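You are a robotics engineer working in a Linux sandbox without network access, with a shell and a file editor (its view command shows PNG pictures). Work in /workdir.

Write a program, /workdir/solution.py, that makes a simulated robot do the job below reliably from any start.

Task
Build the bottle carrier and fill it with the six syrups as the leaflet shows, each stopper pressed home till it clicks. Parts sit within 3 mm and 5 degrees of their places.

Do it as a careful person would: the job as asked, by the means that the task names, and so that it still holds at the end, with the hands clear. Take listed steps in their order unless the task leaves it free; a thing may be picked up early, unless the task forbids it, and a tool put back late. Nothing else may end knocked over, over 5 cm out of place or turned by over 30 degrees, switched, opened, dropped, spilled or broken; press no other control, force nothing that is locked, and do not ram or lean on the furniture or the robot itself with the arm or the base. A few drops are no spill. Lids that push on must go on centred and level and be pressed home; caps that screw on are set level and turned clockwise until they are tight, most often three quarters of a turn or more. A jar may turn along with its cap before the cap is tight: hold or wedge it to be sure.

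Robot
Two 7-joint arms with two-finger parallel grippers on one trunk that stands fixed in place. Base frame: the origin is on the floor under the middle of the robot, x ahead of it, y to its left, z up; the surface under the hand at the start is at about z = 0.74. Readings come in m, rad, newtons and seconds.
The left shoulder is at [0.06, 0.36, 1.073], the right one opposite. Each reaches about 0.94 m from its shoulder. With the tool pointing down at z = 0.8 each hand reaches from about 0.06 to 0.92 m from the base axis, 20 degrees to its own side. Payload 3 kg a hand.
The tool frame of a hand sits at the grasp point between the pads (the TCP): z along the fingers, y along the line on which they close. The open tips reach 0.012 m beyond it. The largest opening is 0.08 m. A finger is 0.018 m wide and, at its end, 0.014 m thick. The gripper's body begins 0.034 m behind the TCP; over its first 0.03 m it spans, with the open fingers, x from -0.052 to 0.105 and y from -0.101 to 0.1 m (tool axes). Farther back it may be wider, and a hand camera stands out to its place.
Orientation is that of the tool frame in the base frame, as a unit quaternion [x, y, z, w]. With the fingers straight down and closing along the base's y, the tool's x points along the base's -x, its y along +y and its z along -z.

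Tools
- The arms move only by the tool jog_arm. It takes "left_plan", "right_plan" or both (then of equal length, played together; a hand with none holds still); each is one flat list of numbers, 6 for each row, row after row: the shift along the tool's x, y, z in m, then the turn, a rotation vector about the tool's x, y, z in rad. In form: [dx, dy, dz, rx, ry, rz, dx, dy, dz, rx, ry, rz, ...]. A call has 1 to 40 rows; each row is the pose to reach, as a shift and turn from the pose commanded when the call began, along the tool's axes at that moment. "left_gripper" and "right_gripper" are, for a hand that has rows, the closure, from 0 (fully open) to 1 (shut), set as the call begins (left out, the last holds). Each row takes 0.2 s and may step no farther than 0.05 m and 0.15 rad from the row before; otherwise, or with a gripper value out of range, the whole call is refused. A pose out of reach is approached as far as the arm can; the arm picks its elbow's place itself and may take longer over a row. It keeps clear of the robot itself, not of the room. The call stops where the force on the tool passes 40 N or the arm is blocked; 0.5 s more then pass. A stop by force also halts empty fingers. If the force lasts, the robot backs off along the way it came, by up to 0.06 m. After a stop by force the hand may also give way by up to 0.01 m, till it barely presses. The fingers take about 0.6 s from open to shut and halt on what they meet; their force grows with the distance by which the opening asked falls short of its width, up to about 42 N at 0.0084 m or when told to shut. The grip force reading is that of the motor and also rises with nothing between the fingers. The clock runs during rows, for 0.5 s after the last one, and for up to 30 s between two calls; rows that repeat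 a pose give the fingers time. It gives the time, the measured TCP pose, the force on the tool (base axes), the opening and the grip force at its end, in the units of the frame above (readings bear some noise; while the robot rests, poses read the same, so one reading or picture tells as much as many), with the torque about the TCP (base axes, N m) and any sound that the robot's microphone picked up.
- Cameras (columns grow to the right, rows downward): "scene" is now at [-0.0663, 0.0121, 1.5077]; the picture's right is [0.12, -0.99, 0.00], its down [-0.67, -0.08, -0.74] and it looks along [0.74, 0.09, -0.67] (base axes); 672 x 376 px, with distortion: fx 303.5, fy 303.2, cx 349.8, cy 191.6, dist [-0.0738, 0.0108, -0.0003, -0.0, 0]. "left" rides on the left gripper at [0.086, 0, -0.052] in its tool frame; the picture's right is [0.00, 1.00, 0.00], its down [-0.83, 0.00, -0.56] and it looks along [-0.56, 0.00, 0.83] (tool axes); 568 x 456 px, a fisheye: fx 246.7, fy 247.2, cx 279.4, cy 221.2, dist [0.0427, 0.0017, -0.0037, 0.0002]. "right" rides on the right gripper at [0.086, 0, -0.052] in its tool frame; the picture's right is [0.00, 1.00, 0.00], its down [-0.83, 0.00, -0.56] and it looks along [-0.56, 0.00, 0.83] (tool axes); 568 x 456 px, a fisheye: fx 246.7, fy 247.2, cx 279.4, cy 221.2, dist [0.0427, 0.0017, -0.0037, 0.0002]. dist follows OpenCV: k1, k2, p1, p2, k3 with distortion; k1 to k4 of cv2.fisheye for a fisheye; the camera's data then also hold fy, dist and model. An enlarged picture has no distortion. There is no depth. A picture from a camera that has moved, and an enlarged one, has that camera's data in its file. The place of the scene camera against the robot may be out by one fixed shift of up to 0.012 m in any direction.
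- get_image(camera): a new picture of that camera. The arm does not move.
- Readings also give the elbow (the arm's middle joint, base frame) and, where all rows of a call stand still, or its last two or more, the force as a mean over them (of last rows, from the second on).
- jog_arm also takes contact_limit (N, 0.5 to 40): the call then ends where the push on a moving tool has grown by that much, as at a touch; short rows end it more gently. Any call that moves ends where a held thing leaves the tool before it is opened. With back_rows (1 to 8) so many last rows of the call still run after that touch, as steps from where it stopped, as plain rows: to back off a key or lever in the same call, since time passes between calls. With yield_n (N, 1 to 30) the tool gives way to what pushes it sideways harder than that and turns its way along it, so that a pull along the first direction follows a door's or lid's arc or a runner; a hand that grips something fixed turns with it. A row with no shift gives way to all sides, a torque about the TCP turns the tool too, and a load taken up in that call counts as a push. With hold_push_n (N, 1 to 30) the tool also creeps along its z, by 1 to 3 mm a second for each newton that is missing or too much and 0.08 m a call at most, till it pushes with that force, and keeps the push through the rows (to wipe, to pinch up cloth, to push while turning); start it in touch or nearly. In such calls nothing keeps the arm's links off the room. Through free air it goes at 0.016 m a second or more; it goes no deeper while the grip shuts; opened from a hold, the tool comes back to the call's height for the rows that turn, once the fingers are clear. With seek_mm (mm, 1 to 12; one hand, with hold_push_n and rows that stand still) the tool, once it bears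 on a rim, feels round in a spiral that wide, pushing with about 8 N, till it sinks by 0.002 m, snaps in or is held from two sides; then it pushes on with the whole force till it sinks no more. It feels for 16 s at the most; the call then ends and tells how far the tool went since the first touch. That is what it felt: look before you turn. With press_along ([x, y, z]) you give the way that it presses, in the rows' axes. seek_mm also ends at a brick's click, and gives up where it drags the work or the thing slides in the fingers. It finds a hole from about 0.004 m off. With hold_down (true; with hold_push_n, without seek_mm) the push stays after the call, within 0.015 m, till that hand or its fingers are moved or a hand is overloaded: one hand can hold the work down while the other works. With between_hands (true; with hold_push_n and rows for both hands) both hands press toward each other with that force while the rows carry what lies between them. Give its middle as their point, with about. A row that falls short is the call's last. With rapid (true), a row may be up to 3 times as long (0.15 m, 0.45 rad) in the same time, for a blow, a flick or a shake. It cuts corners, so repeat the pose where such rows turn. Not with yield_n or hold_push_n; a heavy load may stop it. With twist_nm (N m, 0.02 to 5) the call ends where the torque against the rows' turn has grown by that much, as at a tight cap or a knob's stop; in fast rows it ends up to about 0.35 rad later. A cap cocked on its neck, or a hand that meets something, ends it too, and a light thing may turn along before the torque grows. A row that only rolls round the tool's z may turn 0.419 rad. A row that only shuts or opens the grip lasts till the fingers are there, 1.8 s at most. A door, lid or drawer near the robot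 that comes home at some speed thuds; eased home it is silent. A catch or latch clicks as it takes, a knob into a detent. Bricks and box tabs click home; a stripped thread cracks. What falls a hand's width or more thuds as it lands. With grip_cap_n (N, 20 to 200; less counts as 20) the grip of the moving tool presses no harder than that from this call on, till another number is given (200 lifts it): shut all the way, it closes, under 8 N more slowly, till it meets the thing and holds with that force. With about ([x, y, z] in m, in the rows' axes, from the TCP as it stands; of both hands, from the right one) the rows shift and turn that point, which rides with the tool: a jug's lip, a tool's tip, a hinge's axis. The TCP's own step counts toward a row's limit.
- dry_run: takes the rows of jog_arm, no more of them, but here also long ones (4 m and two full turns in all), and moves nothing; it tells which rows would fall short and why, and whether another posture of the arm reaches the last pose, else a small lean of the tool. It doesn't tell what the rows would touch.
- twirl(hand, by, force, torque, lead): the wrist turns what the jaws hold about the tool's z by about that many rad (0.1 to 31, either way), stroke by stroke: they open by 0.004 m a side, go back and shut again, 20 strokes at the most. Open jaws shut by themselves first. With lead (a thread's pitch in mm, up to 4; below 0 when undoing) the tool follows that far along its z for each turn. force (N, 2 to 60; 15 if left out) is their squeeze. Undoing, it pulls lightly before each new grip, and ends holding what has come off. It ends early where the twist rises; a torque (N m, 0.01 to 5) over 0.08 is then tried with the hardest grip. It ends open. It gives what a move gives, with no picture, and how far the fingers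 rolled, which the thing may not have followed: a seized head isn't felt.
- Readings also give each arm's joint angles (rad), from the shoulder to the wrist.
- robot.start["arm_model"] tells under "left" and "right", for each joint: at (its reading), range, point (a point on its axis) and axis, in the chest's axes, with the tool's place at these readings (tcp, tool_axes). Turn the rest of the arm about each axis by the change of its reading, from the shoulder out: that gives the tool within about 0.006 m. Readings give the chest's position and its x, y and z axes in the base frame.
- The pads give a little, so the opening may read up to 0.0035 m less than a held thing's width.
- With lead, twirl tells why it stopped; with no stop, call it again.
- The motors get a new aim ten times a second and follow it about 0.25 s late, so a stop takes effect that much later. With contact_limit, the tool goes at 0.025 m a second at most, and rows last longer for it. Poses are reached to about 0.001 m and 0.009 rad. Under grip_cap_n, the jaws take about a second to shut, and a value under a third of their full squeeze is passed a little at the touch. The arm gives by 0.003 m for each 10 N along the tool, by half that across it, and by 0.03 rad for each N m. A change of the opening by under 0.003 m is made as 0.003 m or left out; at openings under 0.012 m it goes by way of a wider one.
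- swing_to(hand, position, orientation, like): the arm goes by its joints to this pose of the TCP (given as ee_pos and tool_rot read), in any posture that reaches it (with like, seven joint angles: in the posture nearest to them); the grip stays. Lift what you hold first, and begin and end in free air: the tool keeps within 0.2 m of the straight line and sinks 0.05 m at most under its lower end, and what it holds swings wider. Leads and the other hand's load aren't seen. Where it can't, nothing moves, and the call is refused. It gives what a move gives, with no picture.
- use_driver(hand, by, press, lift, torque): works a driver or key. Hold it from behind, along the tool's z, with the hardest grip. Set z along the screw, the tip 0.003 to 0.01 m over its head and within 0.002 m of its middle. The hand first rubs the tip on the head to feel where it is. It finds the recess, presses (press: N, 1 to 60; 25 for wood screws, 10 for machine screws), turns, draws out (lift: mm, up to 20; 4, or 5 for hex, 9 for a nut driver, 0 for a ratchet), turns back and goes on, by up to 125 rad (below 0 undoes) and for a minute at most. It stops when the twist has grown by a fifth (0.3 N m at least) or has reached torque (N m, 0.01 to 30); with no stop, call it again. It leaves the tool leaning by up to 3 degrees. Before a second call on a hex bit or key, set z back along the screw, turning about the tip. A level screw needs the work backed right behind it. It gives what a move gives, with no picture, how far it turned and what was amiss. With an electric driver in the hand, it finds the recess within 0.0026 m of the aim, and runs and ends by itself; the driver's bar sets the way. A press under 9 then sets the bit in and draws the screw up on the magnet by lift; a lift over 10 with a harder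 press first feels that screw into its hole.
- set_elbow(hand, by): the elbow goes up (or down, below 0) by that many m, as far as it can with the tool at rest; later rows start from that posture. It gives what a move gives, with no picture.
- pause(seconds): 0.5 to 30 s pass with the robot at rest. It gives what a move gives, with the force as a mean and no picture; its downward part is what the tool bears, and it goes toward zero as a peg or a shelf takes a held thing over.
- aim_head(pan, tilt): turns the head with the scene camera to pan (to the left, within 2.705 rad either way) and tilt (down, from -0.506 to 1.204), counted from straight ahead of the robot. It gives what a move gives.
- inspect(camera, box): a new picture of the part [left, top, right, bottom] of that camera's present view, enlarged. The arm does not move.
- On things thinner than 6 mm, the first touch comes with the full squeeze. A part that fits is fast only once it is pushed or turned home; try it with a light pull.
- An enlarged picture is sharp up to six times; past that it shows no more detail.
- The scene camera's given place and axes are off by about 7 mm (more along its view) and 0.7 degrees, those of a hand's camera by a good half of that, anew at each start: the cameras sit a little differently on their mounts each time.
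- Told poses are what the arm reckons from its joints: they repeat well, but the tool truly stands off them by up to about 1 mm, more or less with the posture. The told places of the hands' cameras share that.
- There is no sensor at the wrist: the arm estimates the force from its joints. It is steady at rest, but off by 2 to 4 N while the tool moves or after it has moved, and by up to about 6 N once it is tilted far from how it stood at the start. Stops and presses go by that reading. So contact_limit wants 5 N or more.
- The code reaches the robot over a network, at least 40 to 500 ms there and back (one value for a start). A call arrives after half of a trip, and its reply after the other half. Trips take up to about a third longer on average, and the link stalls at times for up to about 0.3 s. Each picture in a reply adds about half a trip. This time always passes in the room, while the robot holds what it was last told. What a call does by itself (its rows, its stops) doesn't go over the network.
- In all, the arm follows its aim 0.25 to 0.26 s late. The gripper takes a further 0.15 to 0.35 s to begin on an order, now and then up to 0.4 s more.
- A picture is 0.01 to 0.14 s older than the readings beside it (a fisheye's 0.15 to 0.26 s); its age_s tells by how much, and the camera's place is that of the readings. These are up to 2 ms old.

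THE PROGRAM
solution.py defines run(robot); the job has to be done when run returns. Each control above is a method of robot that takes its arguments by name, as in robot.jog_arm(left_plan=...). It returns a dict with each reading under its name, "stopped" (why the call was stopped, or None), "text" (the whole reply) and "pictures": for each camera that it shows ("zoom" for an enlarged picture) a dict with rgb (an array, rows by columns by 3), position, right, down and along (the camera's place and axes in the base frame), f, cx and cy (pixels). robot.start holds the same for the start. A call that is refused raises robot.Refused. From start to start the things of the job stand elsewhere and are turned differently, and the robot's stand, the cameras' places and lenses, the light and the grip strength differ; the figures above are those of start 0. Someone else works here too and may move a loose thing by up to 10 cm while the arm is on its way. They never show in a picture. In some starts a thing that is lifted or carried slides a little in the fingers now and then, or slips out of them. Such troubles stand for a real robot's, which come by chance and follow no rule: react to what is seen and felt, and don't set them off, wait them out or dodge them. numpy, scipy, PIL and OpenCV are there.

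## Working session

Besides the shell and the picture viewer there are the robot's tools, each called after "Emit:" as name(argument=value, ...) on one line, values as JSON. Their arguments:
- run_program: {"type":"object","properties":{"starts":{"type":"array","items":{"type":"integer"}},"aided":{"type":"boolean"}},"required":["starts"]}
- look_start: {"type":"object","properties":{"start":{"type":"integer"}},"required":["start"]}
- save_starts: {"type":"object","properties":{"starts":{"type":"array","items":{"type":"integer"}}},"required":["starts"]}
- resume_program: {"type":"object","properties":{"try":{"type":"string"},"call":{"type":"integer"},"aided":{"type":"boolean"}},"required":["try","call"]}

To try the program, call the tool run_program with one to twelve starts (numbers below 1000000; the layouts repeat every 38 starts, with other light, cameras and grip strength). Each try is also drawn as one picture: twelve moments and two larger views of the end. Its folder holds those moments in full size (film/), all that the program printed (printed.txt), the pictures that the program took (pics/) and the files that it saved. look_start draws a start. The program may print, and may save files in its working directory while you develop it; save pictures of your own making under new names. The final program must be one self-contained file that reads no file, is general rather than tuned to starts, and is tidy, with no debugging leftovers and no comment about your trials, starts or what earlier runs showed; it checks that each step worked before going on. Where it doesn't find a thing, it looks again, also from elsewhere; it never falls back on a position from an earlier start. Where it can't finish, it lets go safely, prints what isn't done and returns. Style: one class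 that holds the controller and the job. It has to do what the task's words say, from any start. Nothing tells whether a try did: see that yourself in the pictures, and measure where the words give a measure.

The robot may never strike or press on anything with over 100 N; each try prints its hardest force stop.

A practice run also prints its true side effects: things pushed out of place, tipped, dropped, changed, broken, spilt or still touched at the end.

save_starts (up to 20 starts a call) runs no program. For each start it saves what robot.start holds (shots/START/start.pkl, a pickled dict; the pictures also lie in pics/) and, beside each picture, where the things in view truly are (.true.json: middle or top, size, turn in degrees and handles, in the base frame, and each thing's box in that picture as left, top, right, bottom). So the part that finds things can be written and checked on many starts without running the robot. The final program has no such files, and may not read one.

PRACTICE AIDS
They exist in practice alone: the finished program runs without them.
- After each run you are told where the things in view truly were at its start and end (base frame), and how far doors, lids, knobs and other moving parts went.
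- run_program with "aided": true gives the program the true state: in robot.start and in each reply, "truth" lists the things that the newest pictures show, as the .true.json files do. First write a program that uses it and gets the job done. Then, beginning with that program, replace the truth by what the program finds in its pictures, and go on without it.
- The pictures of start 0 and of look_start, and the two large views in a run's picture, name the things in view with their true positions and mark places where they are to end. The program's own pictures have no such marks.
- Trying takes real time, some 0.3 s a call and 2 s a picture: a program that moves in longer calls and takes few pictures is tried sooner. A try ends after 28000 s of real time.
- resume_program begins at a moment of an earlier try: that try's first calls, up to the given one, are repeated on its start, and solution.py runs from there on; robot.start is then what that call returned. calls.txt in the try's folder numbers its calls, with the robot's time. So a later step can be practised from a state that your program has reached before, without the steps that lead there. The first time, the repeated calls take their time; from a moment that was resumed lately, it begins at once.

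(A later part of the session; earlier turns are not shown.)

```bash
cd /workdir && ls && wc -l src/*.py && cat build.sh && cat src/a_geometry.py src/e_grasps.py
```

```text
__pycache__
build.sh
dev
pics
runs
shots
solution.py
src
start0
  209 src/a_geometry.py
  189 src/b_shapes.py
  149 src/c_vision.py
  197 src/d_search.py
  117 src/e_grasps.py
  267 src/f_robot.py
  385 src/g_handling.py
   77 src/h_job.py
 1590 total
#!/bin/bash
# ./build.sh [dev files...]  -> solution.py
cd /workdir && cat src/[a-z]_*.py "$@" > solution.py && python3 -m py_compile solution.py && wc -l solution.py
"""Builds the bottle carrier as its leaflet shows and fills it with the six syrups.

Every part is found by matching its known outline to pictures of the hand cameras, which are
first calibrated on the fingers. Poses are 4 x 4 matrices in the base frame. The frame of a part
has its origin at the end that goes in first, and its z points back along the way in.
"""
from contextlib import suppress
from functools import cache
from itertools import product
from types import SimpleNamespace as Record

import cv2
import numpy as np
from scipy.spatial.transform import Rotation

MM = 0.001
PI = np.pi
TABLE = 0.74
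OPENING = 0.08
SWIVEL = 0.75
X, Y, Z = np.eye(3)
HANDS = ("left", "right")
SIDE = {"left": 1, "right": -1}
OTHER = {"left": "right", "right": "left"}
inv, norm = np.linalg.inv, np.linalg.norm


# ---------------------------------------------------------------------------------- geometry

def pose(place=(0, 0, 0), rotvec=(0, 0, 0)):
    matrix = np.eye(4)
    matrix[:3, :3] = cv2.Rodrigues(np.array(rotvec, float))[0]
    matrix[:3, 3] = place
    return matrix


def shift(x=0.0, y=0.0, z=0.0):
    return pose((x, y, z))


def turn(axis, angle):
    return pose(rotvec=np.multiply(axis, angle))


def axes(place, z, x):
    """The pose at place whose z axis is z and whose x axis lies as near to x as it can."""
    z = unit(np.asarray(z, float))
    y = unit(np.cross(z, x))
    matrix = pose(place)
    matrix[:3, :3] = np.column_stack([np.cross(y, z), y, z])
    return matrix


def unit(vectors):
    return vectors / np.maximum(norm(vectors, axis=-1, keepdims=True), 1e-12)


def apply(matrix, points):
    return np.asarray(points) @ matrix[:3, :3].T + matrix[:3, 3]


def rotvec_of(matrix):
    return Rotation.from_matrix(matrix[:3, :3]).as_rotvec()


def heading_of(matrix):
    return np.arctan2(matrix[1, 0], matrix[0, 0])


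def box_corners(low, high):
    return np.stack(np.meshgrid(*zip(low, high)), -1).reshape(-1, 3)


def raised(matrix, height):
    """The same pose, lifted to at least that height."""
    return shift(z=max(0.0, height - matrix[2, 3])) @ matrix


def tool_pose(coords):
    """Tool pose from place, lean (a level rotation vector) and twist about the upright."""
    return pose(coords[:3], (*coords[3:5], 0)) @ turn(Z, coords[5]) @ turn(Y, PI)


def tool_coords(hand, tool):
    """Inverse of tool_pose. The twist is unwrapped so as to lie in the range of the wrist."""
    lean = unit(np.cross(-Z, tool[:3, 2])) * np.arccos(np.clip(-tool[2, 2], -1, 1))
    twist = heading_of(pose(rotvec=-lean) @ tool @ turn(Y, PI))
    middle = middle_twist(hand, tool)
    return np.r_[tool[:3, 3], lean[:2], middle + (twist - middle + PI) % (2 * PI) - PI]


def path_between(hand, start, end, step, turn_step=0.11):
    """Tool poses in equal steps after start up to end, with the wrist kept inside its range."""
    first, last = tool_coords(hand, start), tool_coords(hand, end)
    if norm(rotvec_of(inv(start) @ end)) < 0.5:
        last[5] = first[5] + (last[5] - first[5] + PI) % (2 * PI) - PI
    change = last - first
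    count = np.ceil(max(norm(change[:3]) / step, (norm(change[3:5]) + abs(change[5])) / turn_step, 1))
    return [tool_pose(first + change * (i + 1) / count) for i in range(int(count))]


def shoulder_of(hand):
    return np.array([0.06, 0.36 * SIDE[hand], 1.073])


def wrist_offset(hand, tool):
    return apply(tool, (0, 0, -0.207)) - shoulder_of(hand)


def middle_twist(hand, tool):
    offset = wrist_offset(hand, tool)
    return np.arctan2(offset[1], offset[0]) - SIDE[hand] * PI / 4


def stretch(hand, tool):
    """Distance from shoulder to wrist at this pose; the straight arm measures 0.719 m."""
    offset = wrist_offset(hand, tool)
    along = offset @ tool[:3, 2]
    return np.hypot(np.sqrt(offset @ offset - along ** 2) - 0.088, along)


def arm_posture(hand, tool, swivel=SWIVEL):
    """Place of the elbow and pose of the wrist, with the elbow swung outward from the top by swivel."""
    upper_arm, forearm = 0.3266, 0.3927
    offset = back = -wrist_offset(hand, tool)
    for _ in range(4):
        wrist = 0.088 * axes(offset, tool[:3, 2], back)[:3, 0] - offset
        along = min(upper_arm, (upper_arm ** 2 - forearm ** 2 + wrist @ wrist) / (2 * norm(wrist)))
        out = (axes(wrist, wrist, Z) @ turn(Z, -SIDE[hand] * swivel))[:3, 0]
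        elbow = along * unit(wrist) + np.sqrt(upper_arm ** 2 - along ** 2) * out
        back = elbow + 0.1 * out - wrist
    inward = np.cross(back, tool[:3, 2]) * SIDE[hand]
    return shoulder_of(hand) + elbow, axes(shoulder_of(hand) + wrist, inward, -back)


# ------------------------------------------------------------------------------------ solids
# A set of solids is a pair of arrays: the inverse of each one's pose, and its three half sizes
# with a flag that makes a cylinder about z of the box.

def block(xs, ys, zs):
    low, high = np.sort([xs, ys, zs], axis=1).T * MM
    return pose(-(low + high) / 2)[None], np.r_[(high - low) / 2, 0][None]


def cylinder(radius, zs):
    frames, sizes = block((-radius, radius), (-radius, radius), zs)
    return frames, sizes + (0, 0, 0, 1)


def union(*solids):
    return tuple(np.concatenate(arrays) for arrays in zip(*solids))


def placed(solids, matrix):
    return solids[0] @ inv(matrix), solids[1]


def local_points(solids, points):
    return points @ solids[0][:, :3, :3].transpose(0, 2, 1) + solids[0][:, None, :3, 3]


def distance_to(solids, points):
    """Signed distance of each point from the nearest solid."""
    local, sizes = local_points(solids, points), solids[1][:, None]
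    outside = np.abs(local) - sizes[..., :3]
    radial = norm(local[..., :2], axis=2) - sizes[..., 0]
    is_round = sizes[..., 3] > 0
    outside[..., 0] = np.where(is_round, radial, outside[..., 0])
    outside[..., 1] = np.where(is_round, -1.0, outside[..., 1])
    return (norm(np.maximum(outside, 0), axis=2) + np.minimum(outside.max(2), 0)).min(0)


def clearance(solids, points, horizon=0.05):
    """Least distance between the points and the solids, counted up to the horizon."""
    middles = inv(solids[0])[:, :3, 3]
    reach = (np.abs(solids[0][:, :3, :3]) * solids[1][:, :3, None]).sum(1) + horizon
    near = ((middles - reach < points.max(0)) & (middles + reach > points.min(0))).all(1)
    return min(horizon, distance_to([array[near] for array in solids], points).min()) if near.any() else horizon


def hidden_by(solids, points, eye):
    """Which points have a solid between them and the eye."""
    start = local_points(solids, points)
    ray = local_points(solids, eye[None]) - start
    ray[np.abs(ray) < 1e-9] = 1e-9
    half = solids[1][:, None, :3] - 0.4 * MM
    near, far = (-np.sign(ray) * half - start) / ray, (np.sign(ray) * half - start) / ray
    square = (ray[..., :2] ** 2).sum(2)
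    closest = -(start[..., :2] * ray[..., :2]).sum(2) / square
    inside = closest ** 2 - ((start[..., :2] ** 2).sum(2) - half[..., 0] ** 2) / square
    chord = np.sign(inside) * np.sqrt(np.abs(inside))
    is_round = solids[1][:, None, 3] > 0
    near = np.maximum(near[..., 2], np.where(is_round, closest - chord, near[..., :2].max(2)))
    far = np.minimum(far[..., 2], np.where(is_round, closest + chord, far[..., :2].min(2)))
    return ((far > np.maximum(near, 0)) & (near < 1)).any(0)


def surface_points(solids, spacing=15 * MM):
    points = []
    for frame, size in zip(*solids):
        steps = [np.linspace(-1, 1, int(np.ceil(2 * half / spacing)) + 1) for half in size[:3]]
        grid = np.stack(np.meshgrid(*steps), -1).reshape(-1, 3)
        grid = grid[np.abs(grid).max(1) == 1]
        if size[3]:
            grid[:, :2] = unit(grid[:, :2]) * np.abs(grid[:, :2]).max(1, keepdims=True)
        points.append(apply(inv(frame), grid * size[:3]))
    return np.vstack(points)


# ------------------------------------------------------------------------------------ grasps
# A grasp is the tool's pose in the frame of the part. The fingers close along the part's y; they
# point along its x at a slope of 0 degrees, and along the way in at 90 degrees.

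SLACK = 10 * MM
ROD_LEFT = 0.012
ELBOW_OUT = [-1.7, 0.73, 1.9, 2.2, -0.66, 1.27]


def grasp(x, z, slope, width, cost=0.0, facing=1, y=0.0):
    angle = np.radians(slope)
    tool = axes(np.multiply((x, y, z), MM), (np.cos(angle), 0, -np.sin(angle)),
                facing * np.array([np.sin(angle), 0, np.cos(angle)]))
    return Record(pose=tool, width=width * MM, cost=cost, slope=angle)


def tip_depth(lean):
    """How far the lowest corner of a leaning finger lies under the TCP, in mm."""
    return 12 * np.cos(np.radians(lean)) + 9 * abs(np.sin(np.radians(lean)))


def from_above(xs, tip, width, leans, y=0.0):
    """Grasps of a standing part that bring the finger tips down to the height tip."""
    return [grasp(x, tip + tip_depth(lean), 90 - lean, width, abs(lean) / 40 + abs(abs(x) - abs(xs[0])) / 50, facing, y)
            for x in xs for lean in leans for facing in ((1, -1) if lean < 15 else (1,))]


def from_beside(zs, tips, width, slopes, facings=(1,)):
    """Grasps of a lying part whose finger tips reach past its axis by tips, the first preferred."""
    return [grasp(tip - tip_depth(slope), z, slope, width,
                  abs(z - zs[0]) / 60 + abs(slope - slopes[0]) / 40 + (tips[0] - tip) / 12, facing)
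            for z in zs for tip in tips for slope in slopes for facing in facings]


def fallen(z, width, slopes):
    """Shallow grasps of a small part that has fallen over, at that height on its axis."""
    return [grasp(-back * np.cos(np.radians(slope)), z + back * np.sin(np.radians(slope)), slope, width,
                  back / 5 + (1 - facing) / 4 + 2 * (slope < -50), facing) for slope in slopes for back in (7, 9.5) for facing in (1, -1)]


def fitting(grasps, spins, mouths=(0,), push=0, passes=(), seat=None, aims=((0, 0, 0),) * 3, stages=None):
    return Record(grasps=grasps, turns=[turn(Z, 2 * PI * i / spins) for i in range(spins)],
                  mouths=np.multiply(mouths, MM), push=push, passes=passes, seat=seat, aims=np.multiply(aims, MM),
                  stages=np.multiply(stages or [(mouths[0], 0)], MM))


# For each kind: the grasps with which it can be fitted, its symmetry, how far from home it enters
# each opening on its way (mm), the push that it may take (N), the grasps with which it can be
# handed over, and the cradle that it may lie in. A long part can't be rubbed into its opening, so
# it is aimed at one spot after another (mm outward, sideways and up); the socket of a post is
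# bevelled on its inner side only.
FITTINGS = {
    "crate": fitting(from_above((0,), 34, 8, (0, 12, 22), 65) + from_above((0,), 34, 8, (0, 12, 22), -65), 2),
    "long divider": fitting(from_above((0, -16, 16, -52, 52), 46, 6, (12, 22, 32)), 2, (52,), 10),
    "short divider": fitting(from_above((-26, 26, -44, 44), 47, 6, (12, 22, 32)), 2, (72, 52, 36), 10),
    "bottle": fitting(from_above((0,), 134, 26, (0, 10, 18)), 16, (72, 52), 8, stages=[(72, 5), (0, 0)]),
    "stopper": fitting(from_above((0,), 15.5, 28, (0, 12, 20, 28, 36, 44)) + fallen(22, 28, (40, 20, 0)), 16, (15,), 28,
                       (), cylinder(17, (0, 7.5))),
    "post": fitting(from_beside((205, 195), (10, 5.2), 50, (20, 14)), 2, (52,), 10,
                    from_beside((120, 140, 100, 160, 80, 60), (5.2,), 50, (0, -12, 12, -24), (1, -1)),
                    aims=[(out, 0, 0) for out in (-1.1, -1.9, -0.4, -2.7, -1.2, 0.4)]),
    "peg": fitting(from_beside((41,), (14, 8, 4.2), 18, (27, 23)), 24, (20, 12), 12,
                   from_beside((8,), (14, 8), 8, (0,), (1, -1)), block((5, 17), (-14, 14), (21, 47))),
    "rod": fitting(from_beside((238,), (14, 7), 16, (16,)), 24, (235, 27), 8, (),
                   union(block((0, 20), (-14, 14), (29, 41)), block((0, 20), (-14, 14), (209, 221))),
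                   [(0, 0, 0), (0, 0, 1.5), (0, 0, -1.5), (0, 1.5, 0), (0, -1.5, 0)], [(235, 35), (27, ROD_LEFT / MM)]),
}
RESCUES = fallen(22, 28, (20, 0, -20)) + fallen(5, 18, (-25, -45, -70, -90))


def variants(kind, where):
    """The poses in which a part of this kind looks the same as at where."""
    if SHAPES[kind].profile is not None:
        where = axes(where[:3, 3], where[:3, 2], X if abs(where[2, 2]) > 0.7 else -Z)
    ends = [where, where @ end_for_end(kind)][:1 + (kind == "rod")]
    return [end @ spin for end in ends for spin in FITTINGS[kind].turns]


def arm_cost(hand, tool):
    """Grows as the arm nears the end of its reach or of its wrist's range, and as the tool leans."""
    if stretch(hand, tool) > 0.713 or tool[2, 2] > 0.2:
        return np.inf
    twist = abs(tool_coords(hand, tool)[5] - middle_twist(hand, tool))
    return (np.inf if twist > 2.85 else (twist / 2.7) ** 4 / 2 + 1.5 * abs(tool[2, 1])
            + max(0.0, stretch(hand, tool) - 0.64) ** 2 / 0.05 ** 2)


def room_cost(hand, tool, width, obstacles):
    """Grows as the open hand or the forearm comes near an obstacle."""
    fingers = clearance(obstacles, apply(tool, finger_points(width + SLACK)), 0.004)
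    if fingers < 0.3 * MM:
        return np.inf
    body = clearance(obstacles, apply(tool, HAND_POINTS), 0.015)
    if body < 0.003:
        return np.inf
    forearm = clearance(obstacles, forearm_points(hand, tool), 0.04)
    return np.inf if forearm < 0.005 else 0.5 * (1 - fingers / 0.004) + (1 - body / 0.015) + 1.5 * (1 - forearm / 0.04)


def best_stance(hand, poses, held, obstacles, bound=np.inf):
    """Cost and part's pose of the best way to hold a part at one of poses, if under the bound."""
    best = bound, None
    for cost, i in sorted((arm_cost(hand, where @ held.pose), i) for i, where in enumerate(poses)):
        if cost >= best[0]:
            break
        cost += room_cost(hand, poses[i] @ held.pose, held.width, obstacles)
        best = (cost, poses[i]) if cost < best[0] else best
    return best if best[1] is not None else (np.inf, None)


def facing_pose(giver, given, taken, place):
    """Pose of an upright part between two facing hands, with the giver's TCP at place."""
    tilt = (taken.slope - given.slope) / 2
    where = axes((0, 0, 0), Z, -SIDE[giver] * Y) @ turn(Y, tilt)
    return pose(place - apply(where, given.pose[:3, 3])) @ where
```

```bash
cd /workdir && cat src/f_robot.py
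```

```text
# --------------------------------------------------------------------------------- the robot

def leaflet():
    """The places of all parts in the order of the leaflet, in the frame of the crate (x to the left)."""
    def slot(kind, hand, place, turned=(0, 0, 0), colour=None, on=None):
        return Record(kind=kind, hand=hand, place=pose(np.multiply(place, MM), turned),
                      colour=colour or KINDS[kind].colours[0], on=on, part=None, locked=kind != "stopper")

    dividers = [slot("long divider", "right", (0, 0, 8))]
    dividers += [slot("short divider", "right", (x, 0, 8), Z * PI / 2) for x in (32, -32)]
    bottles = [slot("bottle", "left", (x, y, 8), colour=syrup)
               for x, syrup in zip((-64.2, 0, 64.2), SYRUPS) for y in (-32, 32)]
    stoppers = [slot("stopper", "left", (0, 0, 150), on=bottle) for bottle in bottles[::2] + bottles[1::2]]
    posts = [slot("post", hand, (103.8 * SIDE[hand], 0, 8)) for hand in ("right", "left")]
    pegs = [slot("peg", hand, (98 * SIDE[hand], 0, 38), Y * SIDE[hand] * PI / 2) for hand in HANDS]
    return dividers + bottles + stoppers + posts + pegs + [slot("rod", "right", (125, 0, 226), -Y * PI / 2)]


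class Mishap(Exception):
    """A step did not go as planned and may be tried again."""


class Builder:
    """Drives the robot through the job and keeps track of where every part is."""

    def __init__(self, robot):
        self.robot = robot
        self.readings = dict(robot.start)
        self.aims = {hand: self.tool(hand) for hand in HANDS}
        self.lenses = robot.start["pictures"]
        self.mounts = {hand: CAMERA_MOUNT for hand in HANDS}
        self.gains = {hand: np.ones(3) for hand in HANDS}
        self.loads = {hand: None for hand in HANDS}
        self.parts, self.seats, self.crate, self.slots = [], [], None, leaflet()
        self.calibrated, self.doubts, self.clicks, self.watcher = set(), [], 0, None

    # ---------------------------------------------------------------------------- moving

    def tool(self, hand):
        turned = Rotation.from_quat(self.readings[hand + "_tool_rot"])
        return pose(self.readings[hand + "_ee_pos"], turned.as_rotvec())

    def gap(self, hand):
        return self.readings[hand + "_finger_gap"]

    def force(self, hand):
        return np.array(self.readings[hand + "_force"])

    def rows(self, hand, path):
        steps = [inv(self.aims[hand]) @ tool for tool in path]
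        return [float(value) for step in steps for value in (*step[:3, 3], *rotvec_of(step))]

    def jog(self, hand, path, gap=None, **options):
        """Plays a list of tool poses and returns why that was stopped, or None."""
        if gap is not None:
            options[hand + "_gripper"] = float(np.clip(1 - gap / OPENING, 0, 1))
        while path:
            turns = [norm(rotvec_of(inv(self.aims[hand]) @ tool)) for tool in path[:40]]
            count = next((i for i, angle in enumerate(turns) if angle > 2.6), len(turns))
            self.readings = self.robot.jog_arm(**{hand + "_plan": self.rows(hand, path[:count])}, **options)
            stopped, aim, tool = self.readings["stopped"], path[count - 1], self.tool(hand)
            self.clicks += any(sound in str(self.readings.get("heard")) for sound in ("snap", "click"))
            error = inv(aim) @ tool
            astray = stopped or "seek_mm" in options or norm(error[:3, 3]) > 4 * MM or norm(rotvec_of(error)) > 0.03
            self.aims[hand] = tool if astray else aim @ pose(0.3 * error[:3, 3], 0.15 * rotvec_of(error))
            if self.loads[hand]:
                self.loads[hand].pose = tool @ inv(self.loads[hand].grasp)
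            if stopped:
                return stopped
            path = path[count:]
            if astray and path:
                path = path_between(hand, tool, path[0], 0.04) + path[1:]
        return None

    def move(self, hand, *goals, step=0.04, rests=1, **options):
        """Goes through the goals in straight lines and rests at the last."""
        path = []
        for start, end in zip((self.aims[hand], *goals), goals):
            path += path_between(hand, start, end, step)
        return self.jog(hand, path + path[-1:] * rests, **options)

    def go(self, hand, *goals, **options):
        """A move through free air, which nothing should stop."""
        if stopped := self.move(hand, *goals, **options):
            raise Mishap(f"the {hand} hand was stopped: {stopped}")

    def grip(self, hand, gap):
        self.jog(hand, [self.aims[hand]] * 5, gap=gap)

    def hand_solids(self, hand):
        return placed(union(finger_solids(self.gap(hand)), HAND_BODY), self.tool(hand))

    def obstacles(self, *ignored):
        """The solids of the table, of the cradles and of all parts that are not in a hand."""
        skipped = [id(part) for part in (*ignored, *self.loads.values())]
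        return union(TABLE_TOP, *self.seats, *solids_of(part for part in self.parts if id(part) not in skipped))

    def travel(self, hand, goal, margin=0.02, gap=None, **options):
        """Goes to goal as low as it can while hand and load keep clear of everything."""
        start, load = self.aims[hand], self.loads[hand]
        obstacles = union(self.obstacles(), placed(TABLE_TOP, shift(z=0.02)))
        if norm((goal - start)[:2, 3]) > 0.03:
            obstacles = union(obstacles, *(surroundings(part) for part in self.unfitted()))
        points = [HAND_POINTS[::2], finger_points(max(self.gap(hand), gap or 0))[::3]]
        points = np.vstack(points + ([apply(inv(load.grasp), SHAPES[load.kind].points)] if load else []))
        for height in np.arange(min(start[2, 3], goal[2, 3]), 1.25, 0.015):
            above = raised(start, height), raised(goal, height)
            sweep = [above[0]] + path_between(hand, *above, 0.025, 0.15)
            if all(clearance(obstacles, np.vstack([apply(tool, points), forearm_points(hand, tool)[::3]])) > margin for tool in sweep):
                break
        legs = np.array_split(sweep, 1 + int(norm(goal[:3, 2] - start[:3, 2]) / 0.7))
        for i, leg in enumerate(legs):
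            self.go(hand, *[above[0]] * (i == 0 and bool(height > start[2, 3])), leg[-1], gap=gap, rests=0, **options)
            self.mind_elbow(hand, leg[-1])
        self.go(hand, goal, **options)
        if norm(self.tool(hand)[:3, 3] - goal[:3, 3]) > 1.5 * MM:
            self.go(hand, goal)
        if norm(self.tool(hand)[:3, 3] - goal[:3, 3]) > 5 * MM:
            raise Mishap(f"the {hand} hand does not reach its goal")

    def mind_elbow(self, hand, tool):
        """Keeps the elbow swung outward, so that the forearm is where the plans expect it."""
        def off(swivel):
            return arm_posture(hand, self.aims[hand], swivel)[0] - self.readings[hand + "_elbow"]

        with suppress(self.robot.Refused):
            if norm(off(SWIVEL)) > norm(off(-0.5 * SWIVEL)):
                above = raised(tool, 1.09)
                self.go(hand, above, rests=0)
                self.readings = self.robot.swing_to(
                    hand=hand, position=above[:3, 3].tolist(), orientation=self.readings[hand + "_tool_rot"],
                    like=ELBOW_OUT + self.readings[hand + "_joint angles"][6:])
                self.aims[hand] = self.tool(hand)
            if norm(off(SWIVEL)) > 0.03:
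                self.readings = self.robot.set_elbow(hand=hand, by=float(off(SWIVEL)[2]))
                self.aims[hand] = self.tool(hand)

    def park(self, hand):
        resting = tool_pose((0.52, 0.48 * SIDE[hand], 1.1, 0, 0, 0))
        self.watcher = None
        if norm(self.tool(hand)[:3, 3] - resting[:3, 3]) > 0.02:
            self.travel(hand, resting, 0.04)

    def watch(self, hand):
        """Aims the camera of an empty hand at the crate from the side."""
        if self.watcher != hand:
            way = np.array([0.17, -0.32 * SIDE[hand], -0.25])
            camera = axes(self.crate.pose[:3, 3] + Z * 0.1 - way, way, np.cross(Z, way))
            self.travel(hand, camera @ inv(CAMERA_MOUNT), 0.04, gap=OPENING)
            self.watcher = hand

    # --------------------------------------------------------------------------- looking

    def look(self, hand, points, margin=10):
        """A view of the given points through the camera of that hand."""
        camera = self.tool(hand) @ self.mounts[hand]
        box = fisheye_box(self.lenses[hand], camera, points, margin)
        picture = self.robot.inspect(camera=hand, box=box)["pictures"]["zoom"]
        return make_view(picture, camera, union(*map(self.hand_solids, HANDS)), self.gains[hand])

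    def calibrate(self, hand):
        """Finds how the camera sits on the hand from where it sees the fingers."""
        if hand in self.calibrated:
            return
        tool, gap = self.tool(hand), self.gap(hand)
        finger = box_corners((-0.013, gap / 2 - 0.005, -0.028), (0.013, gap / 2 + 0.025, 0.016))
        views = [self.look(hand, apply(tool, finger * (1, side, 1)), 8) for side in (1, -1)]
        for view in views:
            view.hands = TABLE_TOP
        for offset in [(0, 0, 0), *box_corners([-5 * MM] * 3, [5 * MM] * 3)]:
            for play in (5 * MM, 2 * MM):
                seen, share = fit(finger_shape(gap), pose(offset) @ tool, views, [play] * 3 + [0.007] * 3, views[0].camera)
                offset = seen[:3, 3] - tool[:3, 3]
            if share > 0.8:
                self.mounts[hand] = inv(seen) @ views[0].camera
                self.calibrated.add(hand)
                return

    def overviews(self, hand, again):
        """Views of this hand's half of the table from high above; again, from other places."""
        views, places = [], {"right": (0.04, -0.18, -0.4), "left": (0.15, 0.35, 0.55)}[hand]
        for y in np.array(places) + again * 0.07 * SIDE[hand]:
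            self.travel(hand, tool_pose((0.67 - 0.07 * again, y, 1.1, 0, -0.28, PI)), 0.04, gap=OPENING)
            self.calibrate(hand)
            views.append(self.look(hand, box_corners((0.54, y - 0.26, TABLE), (0.98, y + 0.26, TABLE)), 0))
        gains = white_balance(views)
        self.gains[hand] = self.gains[hand] * gains
        for view in views:
            view.image, view.least = view.image * gains.astype(np.float32), view.least * gains.mean()
        return views

    def survey(self):
        """Finds all parts anew that are not fitted; if some are missing, it looks from elsewhere too."""
        views = []
        for again in (0, 1):
            for hand in HANDS:
                self.park(OTHER[hand])
                views += self.overviews(hand, again)
            former = [part for part in self.unfitted()
                      if part is not self.crate or not self.sight(part, views_of(views, part.pose))]
            self.parts = [part for part in self.parts if all(part is not other for other in former)]
            self.parts += find_parts(views, self.parts, former, self.doubts, again)
            if len(self.parts) == sum(about.count for about in KINDS.values()):
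                break
        self.seats = self.seats or [placed(FITTINGS[part.kind].seat, variants(part.kind, part.pose)[0])
                                    for part in self.unfitted()
                                    if FITTINGS[part.kind].seat and middle_of(part)[2] > TABLE + 0.016]
        crate = next(iter(self.all_of("crate")), None)
        if crate is None:
            raise Mishap("the crate is not to be seen")
        if self.crate is not None and self.crate is not crate:
            self.shift_crate(min(variants("crate", crate.pose), key=lambda where: norm(where - self.crate.pose)))
            crate.pose = self.crate.pose
        self.crate = crate

    def unfitted(self):
        fixed = [id(slot.part) for slot in self.slots] + [id(load) for load in self.loads.values()]
        return [part for part in self.parts if part.kind != "tray" and id(part) not in fixed]

    def all_of(self, kind):
        return [part for part in self.parts if part.kind == kind]

    def shift_crate(self, where):
        motion = where @ inv(self.crate.pose)
        for part in [self.crate] + [slot.part for slot in self.slots if slot.part]:
            part.pose = motion @ part.pose

    def others(self, part):
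        """The solids that may hide something of the part."""
        trays = [placed(solids, shift(z=0.006)) for solids in solids_of(self.all_of("tray")) if part is self.crate]
        return trays + solids_of(other for other in self.parts if other.kind != "tray" and other is not part)

    def side_view(self, points):
        """The watching hand's view of the points, brought into line with what is known of the crate."""
        crate = self.crate
        view = self.look(self.watcher, np.vstack([points, corners_of(crate)]))
        where, share = fit(SHAPES["crate"], crate.pose, [view], [1.5 * MM] * 3 + [0.003] * 3, view.camera, self.others(crate))
        if share > 0.5:
            view.camera = crate.pose @ inv(where) @ view.camera
        return view

    def look_at(self, hand, part):
        return self.look(hand, corners_of(part), 14)

    def sight(self, part, views, play=3 * MM):
        """Measures a part anew that is not in a hand, and tells whether it is still there."""
        guess = pose((*part.pose[:2, 3], TABLE), Z * heading_of(part.pose)) if part is self.crate else part.pose
        near, far = (measure(part.kind, guess, views, self.others(part), reach) for reach in (0.35 * play, play))
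        seen = far if far.share > near.share + 0.03 else near
        least = 0.55 if part.colour != "dark wood" else 0.35 if seen.score > 0.2 else 0.7
        if seen.share < least:
            return False
        if part is self.crate:
            self.shift_crate(seen.pose)
        part.pose = seen.pose
        return True

    def sight_load(self, hand, views, play=2 * MM):
        """Measures how the part lies in the fingers: it may slide and swing between them, or sit askew."""
        part, tool = self.loads[hand], self.tool(hand)
        spreads = (play, 0.3 * MM, play, 0.006, 15 * play, 0.006), (6 * MM, MM, 6 * MM, 0.07, 0.12, 0.07)
        square, askew = (fit(SHAPES[part.kind], tool @ inv(part.grasp), views, spread, tool, self.others(part))
                         for spread in spreads)
        where, share = askew if askew[1] > square[1] + 0.12 else square
        if share > 0.4:
            part.pose, part.grasp = where, inv(where) @ tool
        return share > 0.4
```

```bash
cd /workdir && cat src/g_handling.py
```

```text
    # -------------------------------------------------------------------------- grasping

    def plan_pick(self, hand, part, grasps, goal=None):
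        """The best of the grasps for taking the part and, if given, for setting it at the goal.

        A post that lies on its edge may be taken askew, since the fingers roll it into line.
        """
        starts, around, best = variants(part.kind, part.pose), self.obstacles(), Record(cost=np.inf)
        for skew in (0, 0.1, -0.1, 0.2, -0.2) if part.kind == "post" else (0,):
            for held in sorted(grasps, key=lambda held: held.cost):
                base = held.cost + 6 * abs(skew)
                cost, start = best_stance(hand, [start @ turn(Z, skew) for start in starts], held, around, best.cost - base)
                more, end = (0, None) if goal is None or start is None else self.plan_goal(hand, part, held, goal)
                if base + cost + more < best.cost:
                    best = Record(cost=base + cost + more, hand=hand, part=part, held=held, start=start, skew=skew, end=end)
        return best

    def plan_goal(self, hand, part, held, goal):
        around = union(self.obstacles(part), placed(SHAPES[part.kind].solids, goal))
        ends = [end for end in variants(part.kind, goal) if end[:3, 2] @ goal[:3, 2] > 0]
        if part.kind == "rod":
            around, ends = self.obstacles(part), [end @ shift(z=ROD_LEFT) for end in ends]
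        return best_stance(hand, ends, held, around)

    def close_on(self, hand, part, held):
        """Moves the open fingers round the part, shuts them, and checks that they hold it."""
        before, target = self.aims[hand], part.pose @ held.pose
        if self.move(hand, target, step=0.004, contact_limit=8):
            self.move(hand, self.aims[hand] @ shift(z=-0.5 * MM), rests=0)
        arrived = norm(self.tool(hand)[:3, 3] - target[:3, 3]) < 3.5 * MM
        if arrived:
            self.grip(hand, 0)
        if not arrived or not -3.5 * MM < self.gap(hand) - held.width < 2 * MM:
            self.grip(hand, held.width + SLACK)
            self.move(hand, before)
            self.doubts.append(part)
            raise Mishap(f"the {part.kind} was not where the fingers went for it")
        self.loads[hand], part.grasp, part.width = part, held.pose, self.gap(hand)

    def pick(self, plan):
        hand, part, held = plan.hand, plan.part, plan.held
        part.pose = plan.start @ turn(Z, -plan.skew)
        self.park(OTHER[hand])
        self.travel(hand, shift(z=0.05) @ plan.start @ held.pose, gap=held.width + 2 * SLACK)
        if not self.sight(part, [self.look_at(hand, part)]):
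            self.forget(part)
            raise Mishap(f"the {part.kind} is not where it was")
        part.origin, part.pose = part.pose, part.pose @ turn(Z, plan.skew)
        self.move(hand, shift(z=0.03) @ part.pose @ held.pose, gap=held.width + SLACK, rests=0)
        self.close_on(hand, part, held)
        self.move(hand, shift(z=0.02) @ self.aims[hand], step=0.005, rests=0)
        self.check_load(hand)

    def forget(self, part):
        """Strikes a part off the list, so that it is sought anew, and doubts what looks like it there."""
        self.parts = [other for other in self.parts if other is not part]
        self.doubts.append(part)

    def holds(self, hand):
        return self.loads[hand] is not None and abs(self.gap(hand) - self.loads[hand].width) < 2.5 * MM

    def check_load(self, hand):
        if not self.holds(hand):
            raise Mishap(f"the {self.loads[hand].kind} slipped out of the fingers")

    def release(self, hand, back=0.035):
        part, self.loads[hand] = self.loads[hand], None
        self.grip(hand, part.width + SLACK)
        self.move(hand, self.aims[hand] @ shift(z=-back), step=0.012)

    def free_places(self, hand, kind, rest):
        """Poses in which a part of that kind could rest so on free spots of the table or of a tray."""
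        obstacles, points = self.obstacles(), SHAPES[kind].points
        rest = shift(z=TABLE - apply(rest, points)[:, 2].min()) @ rest
        for y, x, angle in product(np.arange(0, 0.5, 0.04), (0.17, 0.11, 0.04, -0.02), np.arange(8) * PI / 4):
            for lift in (0, 0.004):
                where = shift(*self.crate.pose[:2, 3] + (x, y * SIDE[hand]), lift) @ turn(Z, angle) @ rest
                if clearance(obstacles, apply(shift(z=0.003) @ where, points), 0.003) > 0.002:
                    yield where
                    break

    def put_down(self, hand, places):
        """Sets the load down in the first of the places that the hand can reach, and lets go."""
        part, obstacles = self.loads[hand], self.obstacles()
        held = Record(pose=part.grasp, width=part.width)
        for where, lift in product(places, (0.006, 0.018)):
            ends = [shift(z=lift) @ end for end in variants(part.kind, where) if end[:3, 2] @ where[:3, 2] > 0]
            cost, end = best_stance(hand, ends, held, obstacles)
            if cost < 3:
                self.park(OTHER[hand])
                self.travel(hand, shift(z=0.025) @ end @ part.grasp)
                self.move(hand, shift(z=-lift - MM) @ end @ part.grasp, step=0.002, contact_limit=6)
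                self.release(hand)
                return
        raise Mishap(f"there is no room to put the {part.kind} down")

    def hand_over(self, giver, given, taken):
        """Passes the load to the other hand, over the table and as low as there is room."""
        taker, part, obstacles = OTHER[giver], self.loads[giver], self.obstacles()
        for height in np.arange(0.96, 1.2, 0.02):
            where = facing_pose(giver, given, taken, (self.crate.pose[0, 3] - 0.01, self.crate.pose[1, 3] - 0.22, height))
            tools = where @ given.pose, where @ turn(Z, PI) @ taken.pose
            points = [apply(tool @ shift(z=z), HAND_POINTS) for tool in tools for z in (0, -0.06)]
            if clearance(obstacles, np.vstack([*points, apply(where, SHAPES[part.kind].points)])) > 0.03:
                break
        self.travel(giver, where @ part.grasp, 0.03)
        self.check_load(giver)
        self.sight_load(giver, [self.look_at(giver, part)])
        self.travel(taker, shift(y=0.06 * SIDE[taker]) @ part.pose @ turn(Z, PI) @ taken.pose, 0.03, gap=taken.width + 2 * SLACK)
        where, share = fit(SHAPES[part.kind], part.pose, [self.look_at(taker, part)],
                           [2 * MM] * 3 + [0.02] * 3, self.tool(giver), self.others(part))
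        part.pose = (where if share > 0.4 else part.pose) @ turn(Z, PI)
        self.move(taker, shift(y=0.025 * SIDE[taker]) @ part.pose @ taken.pose, rests=0)
        self.close_on(taker, part, taken)
        self.loads[giver] = None
        self.grip(giver, given.width + 2 * SLACK)
        self.move(giver, self.aims[giver] @ shift(z=-0.06), step=0.015, rests=0)
        self.check_load(taker)

    def drag_clear(self, post):
        """Drags a post sideways under the finger tips, to where the fingers will fit round it."""
        hand = min(HANDS, key=lambda hand: norm(middle_of(post) - shoulder_of(hand)))
        around, start = self.obstacles(post), min(variants("post", post.pose), key=lambda where: where[2, 0])
        on_top = min((start @ grasp(-18, 120, 0, 0, facing=facing).pose for facing in (1, -1)),
                     key=lambda tool: arm_cost(hand, tool))
        for way in np.outer((0.025, -0.025, 0.05, -0.05), np.cross(start[:3, 2], Z)):
            post.pose = pose(way) @ start
            if (clearance(around, apply(shift(z=0.003) @ post.pose, SHAPES["post"].points)) > 0
                    and self.plan_pick(hand, post, FITTINGS["post"].passes).cost < np.inf):
                self.park(OTHER[hand])
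                self.travel(hand, shift(z=0.02) @ on_top, gap=0.02)
                self.move(hand, on_top, step=0.004, contact_limit=6)
                self.move(hand, pose(way) @ self.aims[hand], step=0.003, hold_push_n=5)
                self.move(hand, shift(z=0.05) @ self.tool(hand))
                return
        post.pose = start

    def lay_anew(self, stopper):
        """Takes up a stopper that has fallen awkwardly and lays it on its side, nearer to the robot."""
        plan = self.plan_pick("left", stopper, RESCUES)
        if plan.cost < np.inf:
            self.pick(plan)
            self.put_down("left", [where for angle in (PI / 2, 2.0, PI)
                                   for where in self.free_places("left", "stopper", turn(Y, angle)) if where[0, 3] < 0.72])
            self.survey()

    def loose_parts(self, slot):
        return [part for part in self.unfitted() if (part.kind, part.colour) == (slot.kind, slot.colour)]

    def plan_fetch(self, slot):
        """The best way to pick up a part for the slot, with the number of times it has to change hands."""
        fitting, plans = FITTINGS[slot.kind], [Record(cost=np.inf)]
        for part in self.loose_parts(slot):
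            plans.append(self.plan_pick(slot.hand, part, fitting.grasps, self.goal(slot)))
            for passes, first in ((1, OTHER[slot.hand]), (2, slot.hand)):
                plans.append(self.plan_pick(first, part, fitting.passes))
                plans[-1].cost, plans[-1].passes = plans[-1].cost + 3 * passes, passes
        return min(plans, key=lambda plan: plan.cost)

    def fetch(self, slot):
        """Brings a part for the slot into the slot's hand, held so that it can be fitted."""
        fitting, hand, goal, plan = FITTINGS[slot.kind], slot.hand, self.goal(slot), self.plan_fetch(slot)
        rearrange = {"post": self.drag_clear, "stopper": self.lay_anew}.get(slot.kind)
        for part in self.loose_parts(slot):
            if rearrange and plan.cost == np.inf:
                rearrange(part)
                plan = self.plan_fetch(slot)
        if plan.cost == np.inf:
            self.doubts += self.loose_parts(slot)
            raise Mishap(f"no {slot.kind} can be reached")
        self.pick(plan)
        held = plan.held
        if plan.end is None:
            last = min(fitting.grasps, key=lambda last: last.cost + self.plan_goal(hand, plan.part, last, goal)[0])
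            if plan.passes == 2:
                between = next(other for other in fitting.passes if abs(other.pose[2, 3] - held.pose[2, 3]) > 0.03)
                self.hand_over(hand, held, between)
                held = between
            self.hand_over(OTHER[hand], held, last)
            self.park(OTHER[hand])
            held = last
        return held

    # --------------------------------------------------------------------------- fitting

    def goal(self, slot):
        if slot.on:
            return axes(apply(slot.on.part.pose, slot.place[:3, 3]), Z, X)
        if slot.kind == "rod":
            near, far = (apply(other.part.pose, (0, 0, 0.218)) for other in self.slots if other.kind == "post")
            way, middle = unit(far - near), (far + near) / 2
            return axes(middle + (0.125 + 0.7 * (self.crate.pose[:3, 3] - middle)[:2] @ way[:2]) * way, -way, -Z)
        return self.crate.pose @ slot.place

    def bases(self, slot):
        """The parts that take the one of this slot."""
        if slot.kind == "rod":
            return [other.part for other in self.slots if other.kind == "post"]
        return [slot.on.part if slot.on else self.crate]

    def matching(self, slot, where):
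        """The goal of the slot, turned about its axis to lie nearest to where."""
        goal = self.goal(slot)
        if SHAPES[slot.kind].profile is not None:
            return axes(goal[:3, 3], goal[:3, 2], where[:3, 0])
        return max(variants(slot.kind, goal), key=lambda variant: variant[:3, 0] @ where[:3, 0])

    def height_in(self, slot, part):
        """How far the part still has to go in."""
        return (inv(self.goal(slot)) @ part.pose)[2, 3]

    def observe(self, slot, part, detail, play):
        """Measures the part and its bases anew, with a close look at the points in detail.

        Returns whether the part was seen, and whether the bases were.
        """
        hand, bases = slot.hand, self.bases(slot)
        whole = np.vstack([corners_of(other) for other in (part, *bases)])
        views = [self.look(hand, detail, 20), self.look(hand, whole)]
        if self.watcher:
            self.sight(self.crate, views)
            views.append(self.side_view(whole))
        seen = self.sight_load(hand, views, play) if self.loads[hand] else self.sight(part, views, play)
        return seen, all([self.sight(base, views) for base in bases])

    def line_up(self, slot, mouth, offset):
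        """Brings the load just before an opening on its way in, by sight of both."""
        hand, part, end = slot.hand, self.loads[slot.hand], SHAPES[slot.kind].corners * (1, 1, 0)
        for play in (5 * MM, 2 * MM, 2 * MM, 2 * MM):
            self.check_load(hand)
            opening = apply(self.matching(slot, part.pose) @ shift(z=mouth), 1.3 * end)
            seen, based = self.observe(slot, part, np.vstack([apply(part.pose, end), opening]), play)
            if not seen:
                raise Mishap(f"the {slot.kind} can't be seen in the fingers")
            if not based:
                raise Mishap(f"the place of the {slot.kind} is not where it was")
            wanted = pose(offset) @ self.matching(slot, part.pose) @ shift(z=mouth + 4 * MM)
            lead = part.pose[:3, 3] - self.tool(hand)[:3, 3] + self.aims[hand][:3, 3]
            if norm(wanted[:3, 3] - lead) < 2 * MM and norm(rotvec_of(inv(part.pose) @ wanted)) < 0.012:
                self.move(hand, pose(wanted[:3, 3] - lead) @ self.aims[hand], rests=0)
                return
            if self.move(hand, wanted @ part.grasp, step=0.004, contact_limit=7):
                self.move(hand, pose(wanted[:3, 2] * 4 * MM) @ self.aims[hand])

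    def slide(self, slot, start, end, limit):
        """Moves the hand along the way in, slowly where the part may snag; tells whether it met something."""
        heights, snags = [start], np.r_[FITTINGS[slot.kind].mouths, 0, end]
        while heights[-1] > end:
            heights.append(max(end, heights[-1] - (1 if np.abs(snags - heights[-1]).min() < 7 * MM else 4) * MM))
        back = self.goal(slot)[:3, 2]
        path = [pose(back * (height - start)) @ self.aims[slot.hand] for height in heights]
        return self.jog(slot.hand, path[1:] + path[-1:], contact_limit=limit)

    def advance(self, slot, end):
        """Takes the load in till it is that far from home, feeling for the way where it snags."""
        hand, part, push = slot.hand, self.loads[slot.hand], FITTINGS[slot.kind].push
        for _ in range(4):
            stopped = self.slide(slot, self.height_in(slot, part), end or -2 * MM, 7)
            self.check_load(hand)
            if stopped and self.height_in(slot, part) > end + 2.5 * MM:
                self.observe(slot, part, corners_of(part), 2 * MM)
            height = self.height_in(slot, part)
            if not stopped or height < end + 2.5 * MM:
                return True
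            if FITTINGS[slot.kind].aims.any():
                break
            along = -self.goal(slot)[:3, 2] @ self.aims[hand][:3, :3]
            self.jog(hand, [self.aims[hand]] * 2, hold_push_n=min(push, 12), seek_mm=3, press_along=along.tolist())
            if self.height_in(slot, part) > height - 1.5 * MM:
                break
        return False

    def relieve(self, slot, unloaded):
        """Takes the push off the part, given the force that was read before it."""
        back = self.goal(slot)[:3, 2]
        push = (self.force(slot.hand) - unloaded) @ back
        if push > 5:
            self.move(slot.hand, pose(back * push * 0.3 * MM) @ self.aims[slot.hand], rests=0)

    def withdraw(self, slot, mouth):
        """Draws the load straight back till it is clear of an opening."""
        way = mouth + 0.012 - self.height_in(slot, self.loads[slot.hand])
        if way > 0:
            self.move(slot.hand, pose(self.goal(slot)[:3, 2] * way) @ self.aims[slot.hand], step=0.004)

    def enter(self, slot, mouth, end):
        """Takes the load through an opening, on to that far from home."""
        for aim in FITTINGS[slot.kind].aims:
            self.line_up(slot, mouth, self.crate.pose[:3, :3] @ aim * SIDE[slot.hand])
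            if self.advance(slot, end):
                return
            self.withdraw(slot, mouth)
        raise Mishap(f"the {slot.kind} does not go in")

    def approach(self, slot, part, held, height):
        """Takes the hand to where it would hold the part that far before its place."""
        end = self.plan_goal(slot.hand, part, held, self.goal(slot))[1]
        if end is None:
            raise Mishap(f"the place of the {slot.kind} is out of reach")
        if slot.kind.endswith(("divider", "rod")):
            self.watch(OTHER[slot.hand])
        tool = part.grasp if self.loads[slot.hand] else held.pose @ shift(z=-0.04)
        self.travel(slot.hand, self.matching(slot, end) @ shift(z=height) @ tool, 0.015, step=0.03)

    def insert(self, slot, held):
        hand, part, fitting = slot.hand, self.loads[slot.hand], FITTINGS[slot.kind]
        self.approach(slot, part, held, fitting.mouths[0] + 0.02)
        self.check_load(hand)
        unloaded, clicks = self.force(hand), self.clicks
        try:
            for mouth, end in fitting.stages:
                self.enter(slot, mouth, end)
            if slot.kind == "stopper" and self.clicks == clicks:
                self.slide(slot, 0, -0.012, fitting.push - 4)
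            self.relieve(slot, unloaded)
        except Mishap:
            if self.holds(hand):
                self.withdraw(slot, fitting.mouths[0])
                raise
            if slot.kind != "rod":
                part.pose = self.matching(slot, part.pose)
        self.release(hand)
        slot.locked |= self.clicks > clicks
        self.settle(slot, part, held)

    def press(self, slot, part, held, beyond):
        """Pushes on the part's end with the shut fingers till it is that far past home, or won't go on."""
        hand, clicks = slot.hand, self.clicks
        height, tool = self.height_in(slot, part), held.pose.copy()
        tool[2, 3] = SHAPES[slot.kind].corners[:, 2].max() + (tip_depth(90 - np.degrees(held.slope)) + 5) * MM
        tool = self.matching(slot, part.pose) @ shift(z=height) @ tool
        self.move(hand, tool @ shift(z=-0.03), gap=0, rests=4)
        if not self.move(hand, tool, step=0.004, contact_limit=8):
            self.slide(slot, height + 5 * MM, -beyond, FITTINGS[slot.kind].push + 4)
        self.move(hand, tool, tool @ shift(z=-0.035), step=0.012, gap=None)
        slot.locked |= self.clicks > clicks

    def stands_in(self, slot, part):
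        """Whether the part is in line with the slot and has entered it, though it may not be home."""
        error = inv(self.matching(slot, part.pose)) @ part.pose
        return (norm(apply(error, SHAPES[slot.kind].middle)[:2]) < 4 * MM and error[2, 2] > np.cos(0.09)
                and -0.012 < error[2, 3] < FITTINGS[slot.kind].mouths[-1])

    def sight_rod(self, slot, rod):
        """Measures how far the rod is through the posts, in one view that shows all three."""
        self.watch(OTHER[slot.hand])
        views = [self.side_view(np.vstack([corners_of(part) for part in (rod, *self.bases(slot))]))]
        for post in self.bases(slot):
            self.sight(post, views)
        guess = self.matching(slot, rod.pose) @ shift(z=self.height_in(slot, rod))
        spread = (0.3 * MM, 0.3 * MM, 8 * MM, 0.002, 0.002, 1e-4)
        rod.pose, share = fit(SHAPES["rod"], guess, views, spread, guess @ shift(z=0.125), self.others(rod))
        return share > 0.55

    def settle(self, slot, part, held):
        """Checks by sight that a part which was let go is in its place, and pushes it home if it stands out."""
        beyond = 0.0
        for _ in range(6):
            seen = self.sight_rod(slot, part) if slot.kind == "rod" else self.observe(slot, part, corners_of(part), 3 * MM)[0]
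            log('error', seen, fmt(inv(self.matching(slot, part.pose)) @ part.pose))
            if not (seen and self.stands_in(slot, part)):
                if self.watcher:
                    break
                self.watch(OTHER[slot.hand])
            elif slot.locked and self.height_in(slot, part) < {"peg": 1.4, "rod": 0.8}.get(slot.kind, 3) * MM:
                slot.part = part
                return
            else:
                beyond += min(self.height_in(slot, part), 2 * MM)
                self.press(slot, part, held, beyond if slot.locked else 0.015)
        if slot.kind == "stopper" and slot.locked:
            slot.part = part
            return
        raise Mishap(f"the {slot.kind} is not in its place")

    def fill(self, slot):
        """Fits a part into the slot, or finishes one that is in it already."""
        for part in self.loose_parts(slot):
            if self.stands_in(slot, part):
                goal = self.goal(slot)
                held = min(FITTINGS[slot.kind].grasps, key=lambda held: held.cost + self.plan_goal(slot.hand, part, held, goal)[0])
                self.park(OTHER[slot.hand])
                self.approach(slot, part, held, self.height_in(slot, part))
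                return self.settle(slot, part, held)
        self.insert(slot, self.fetch(slot))
```

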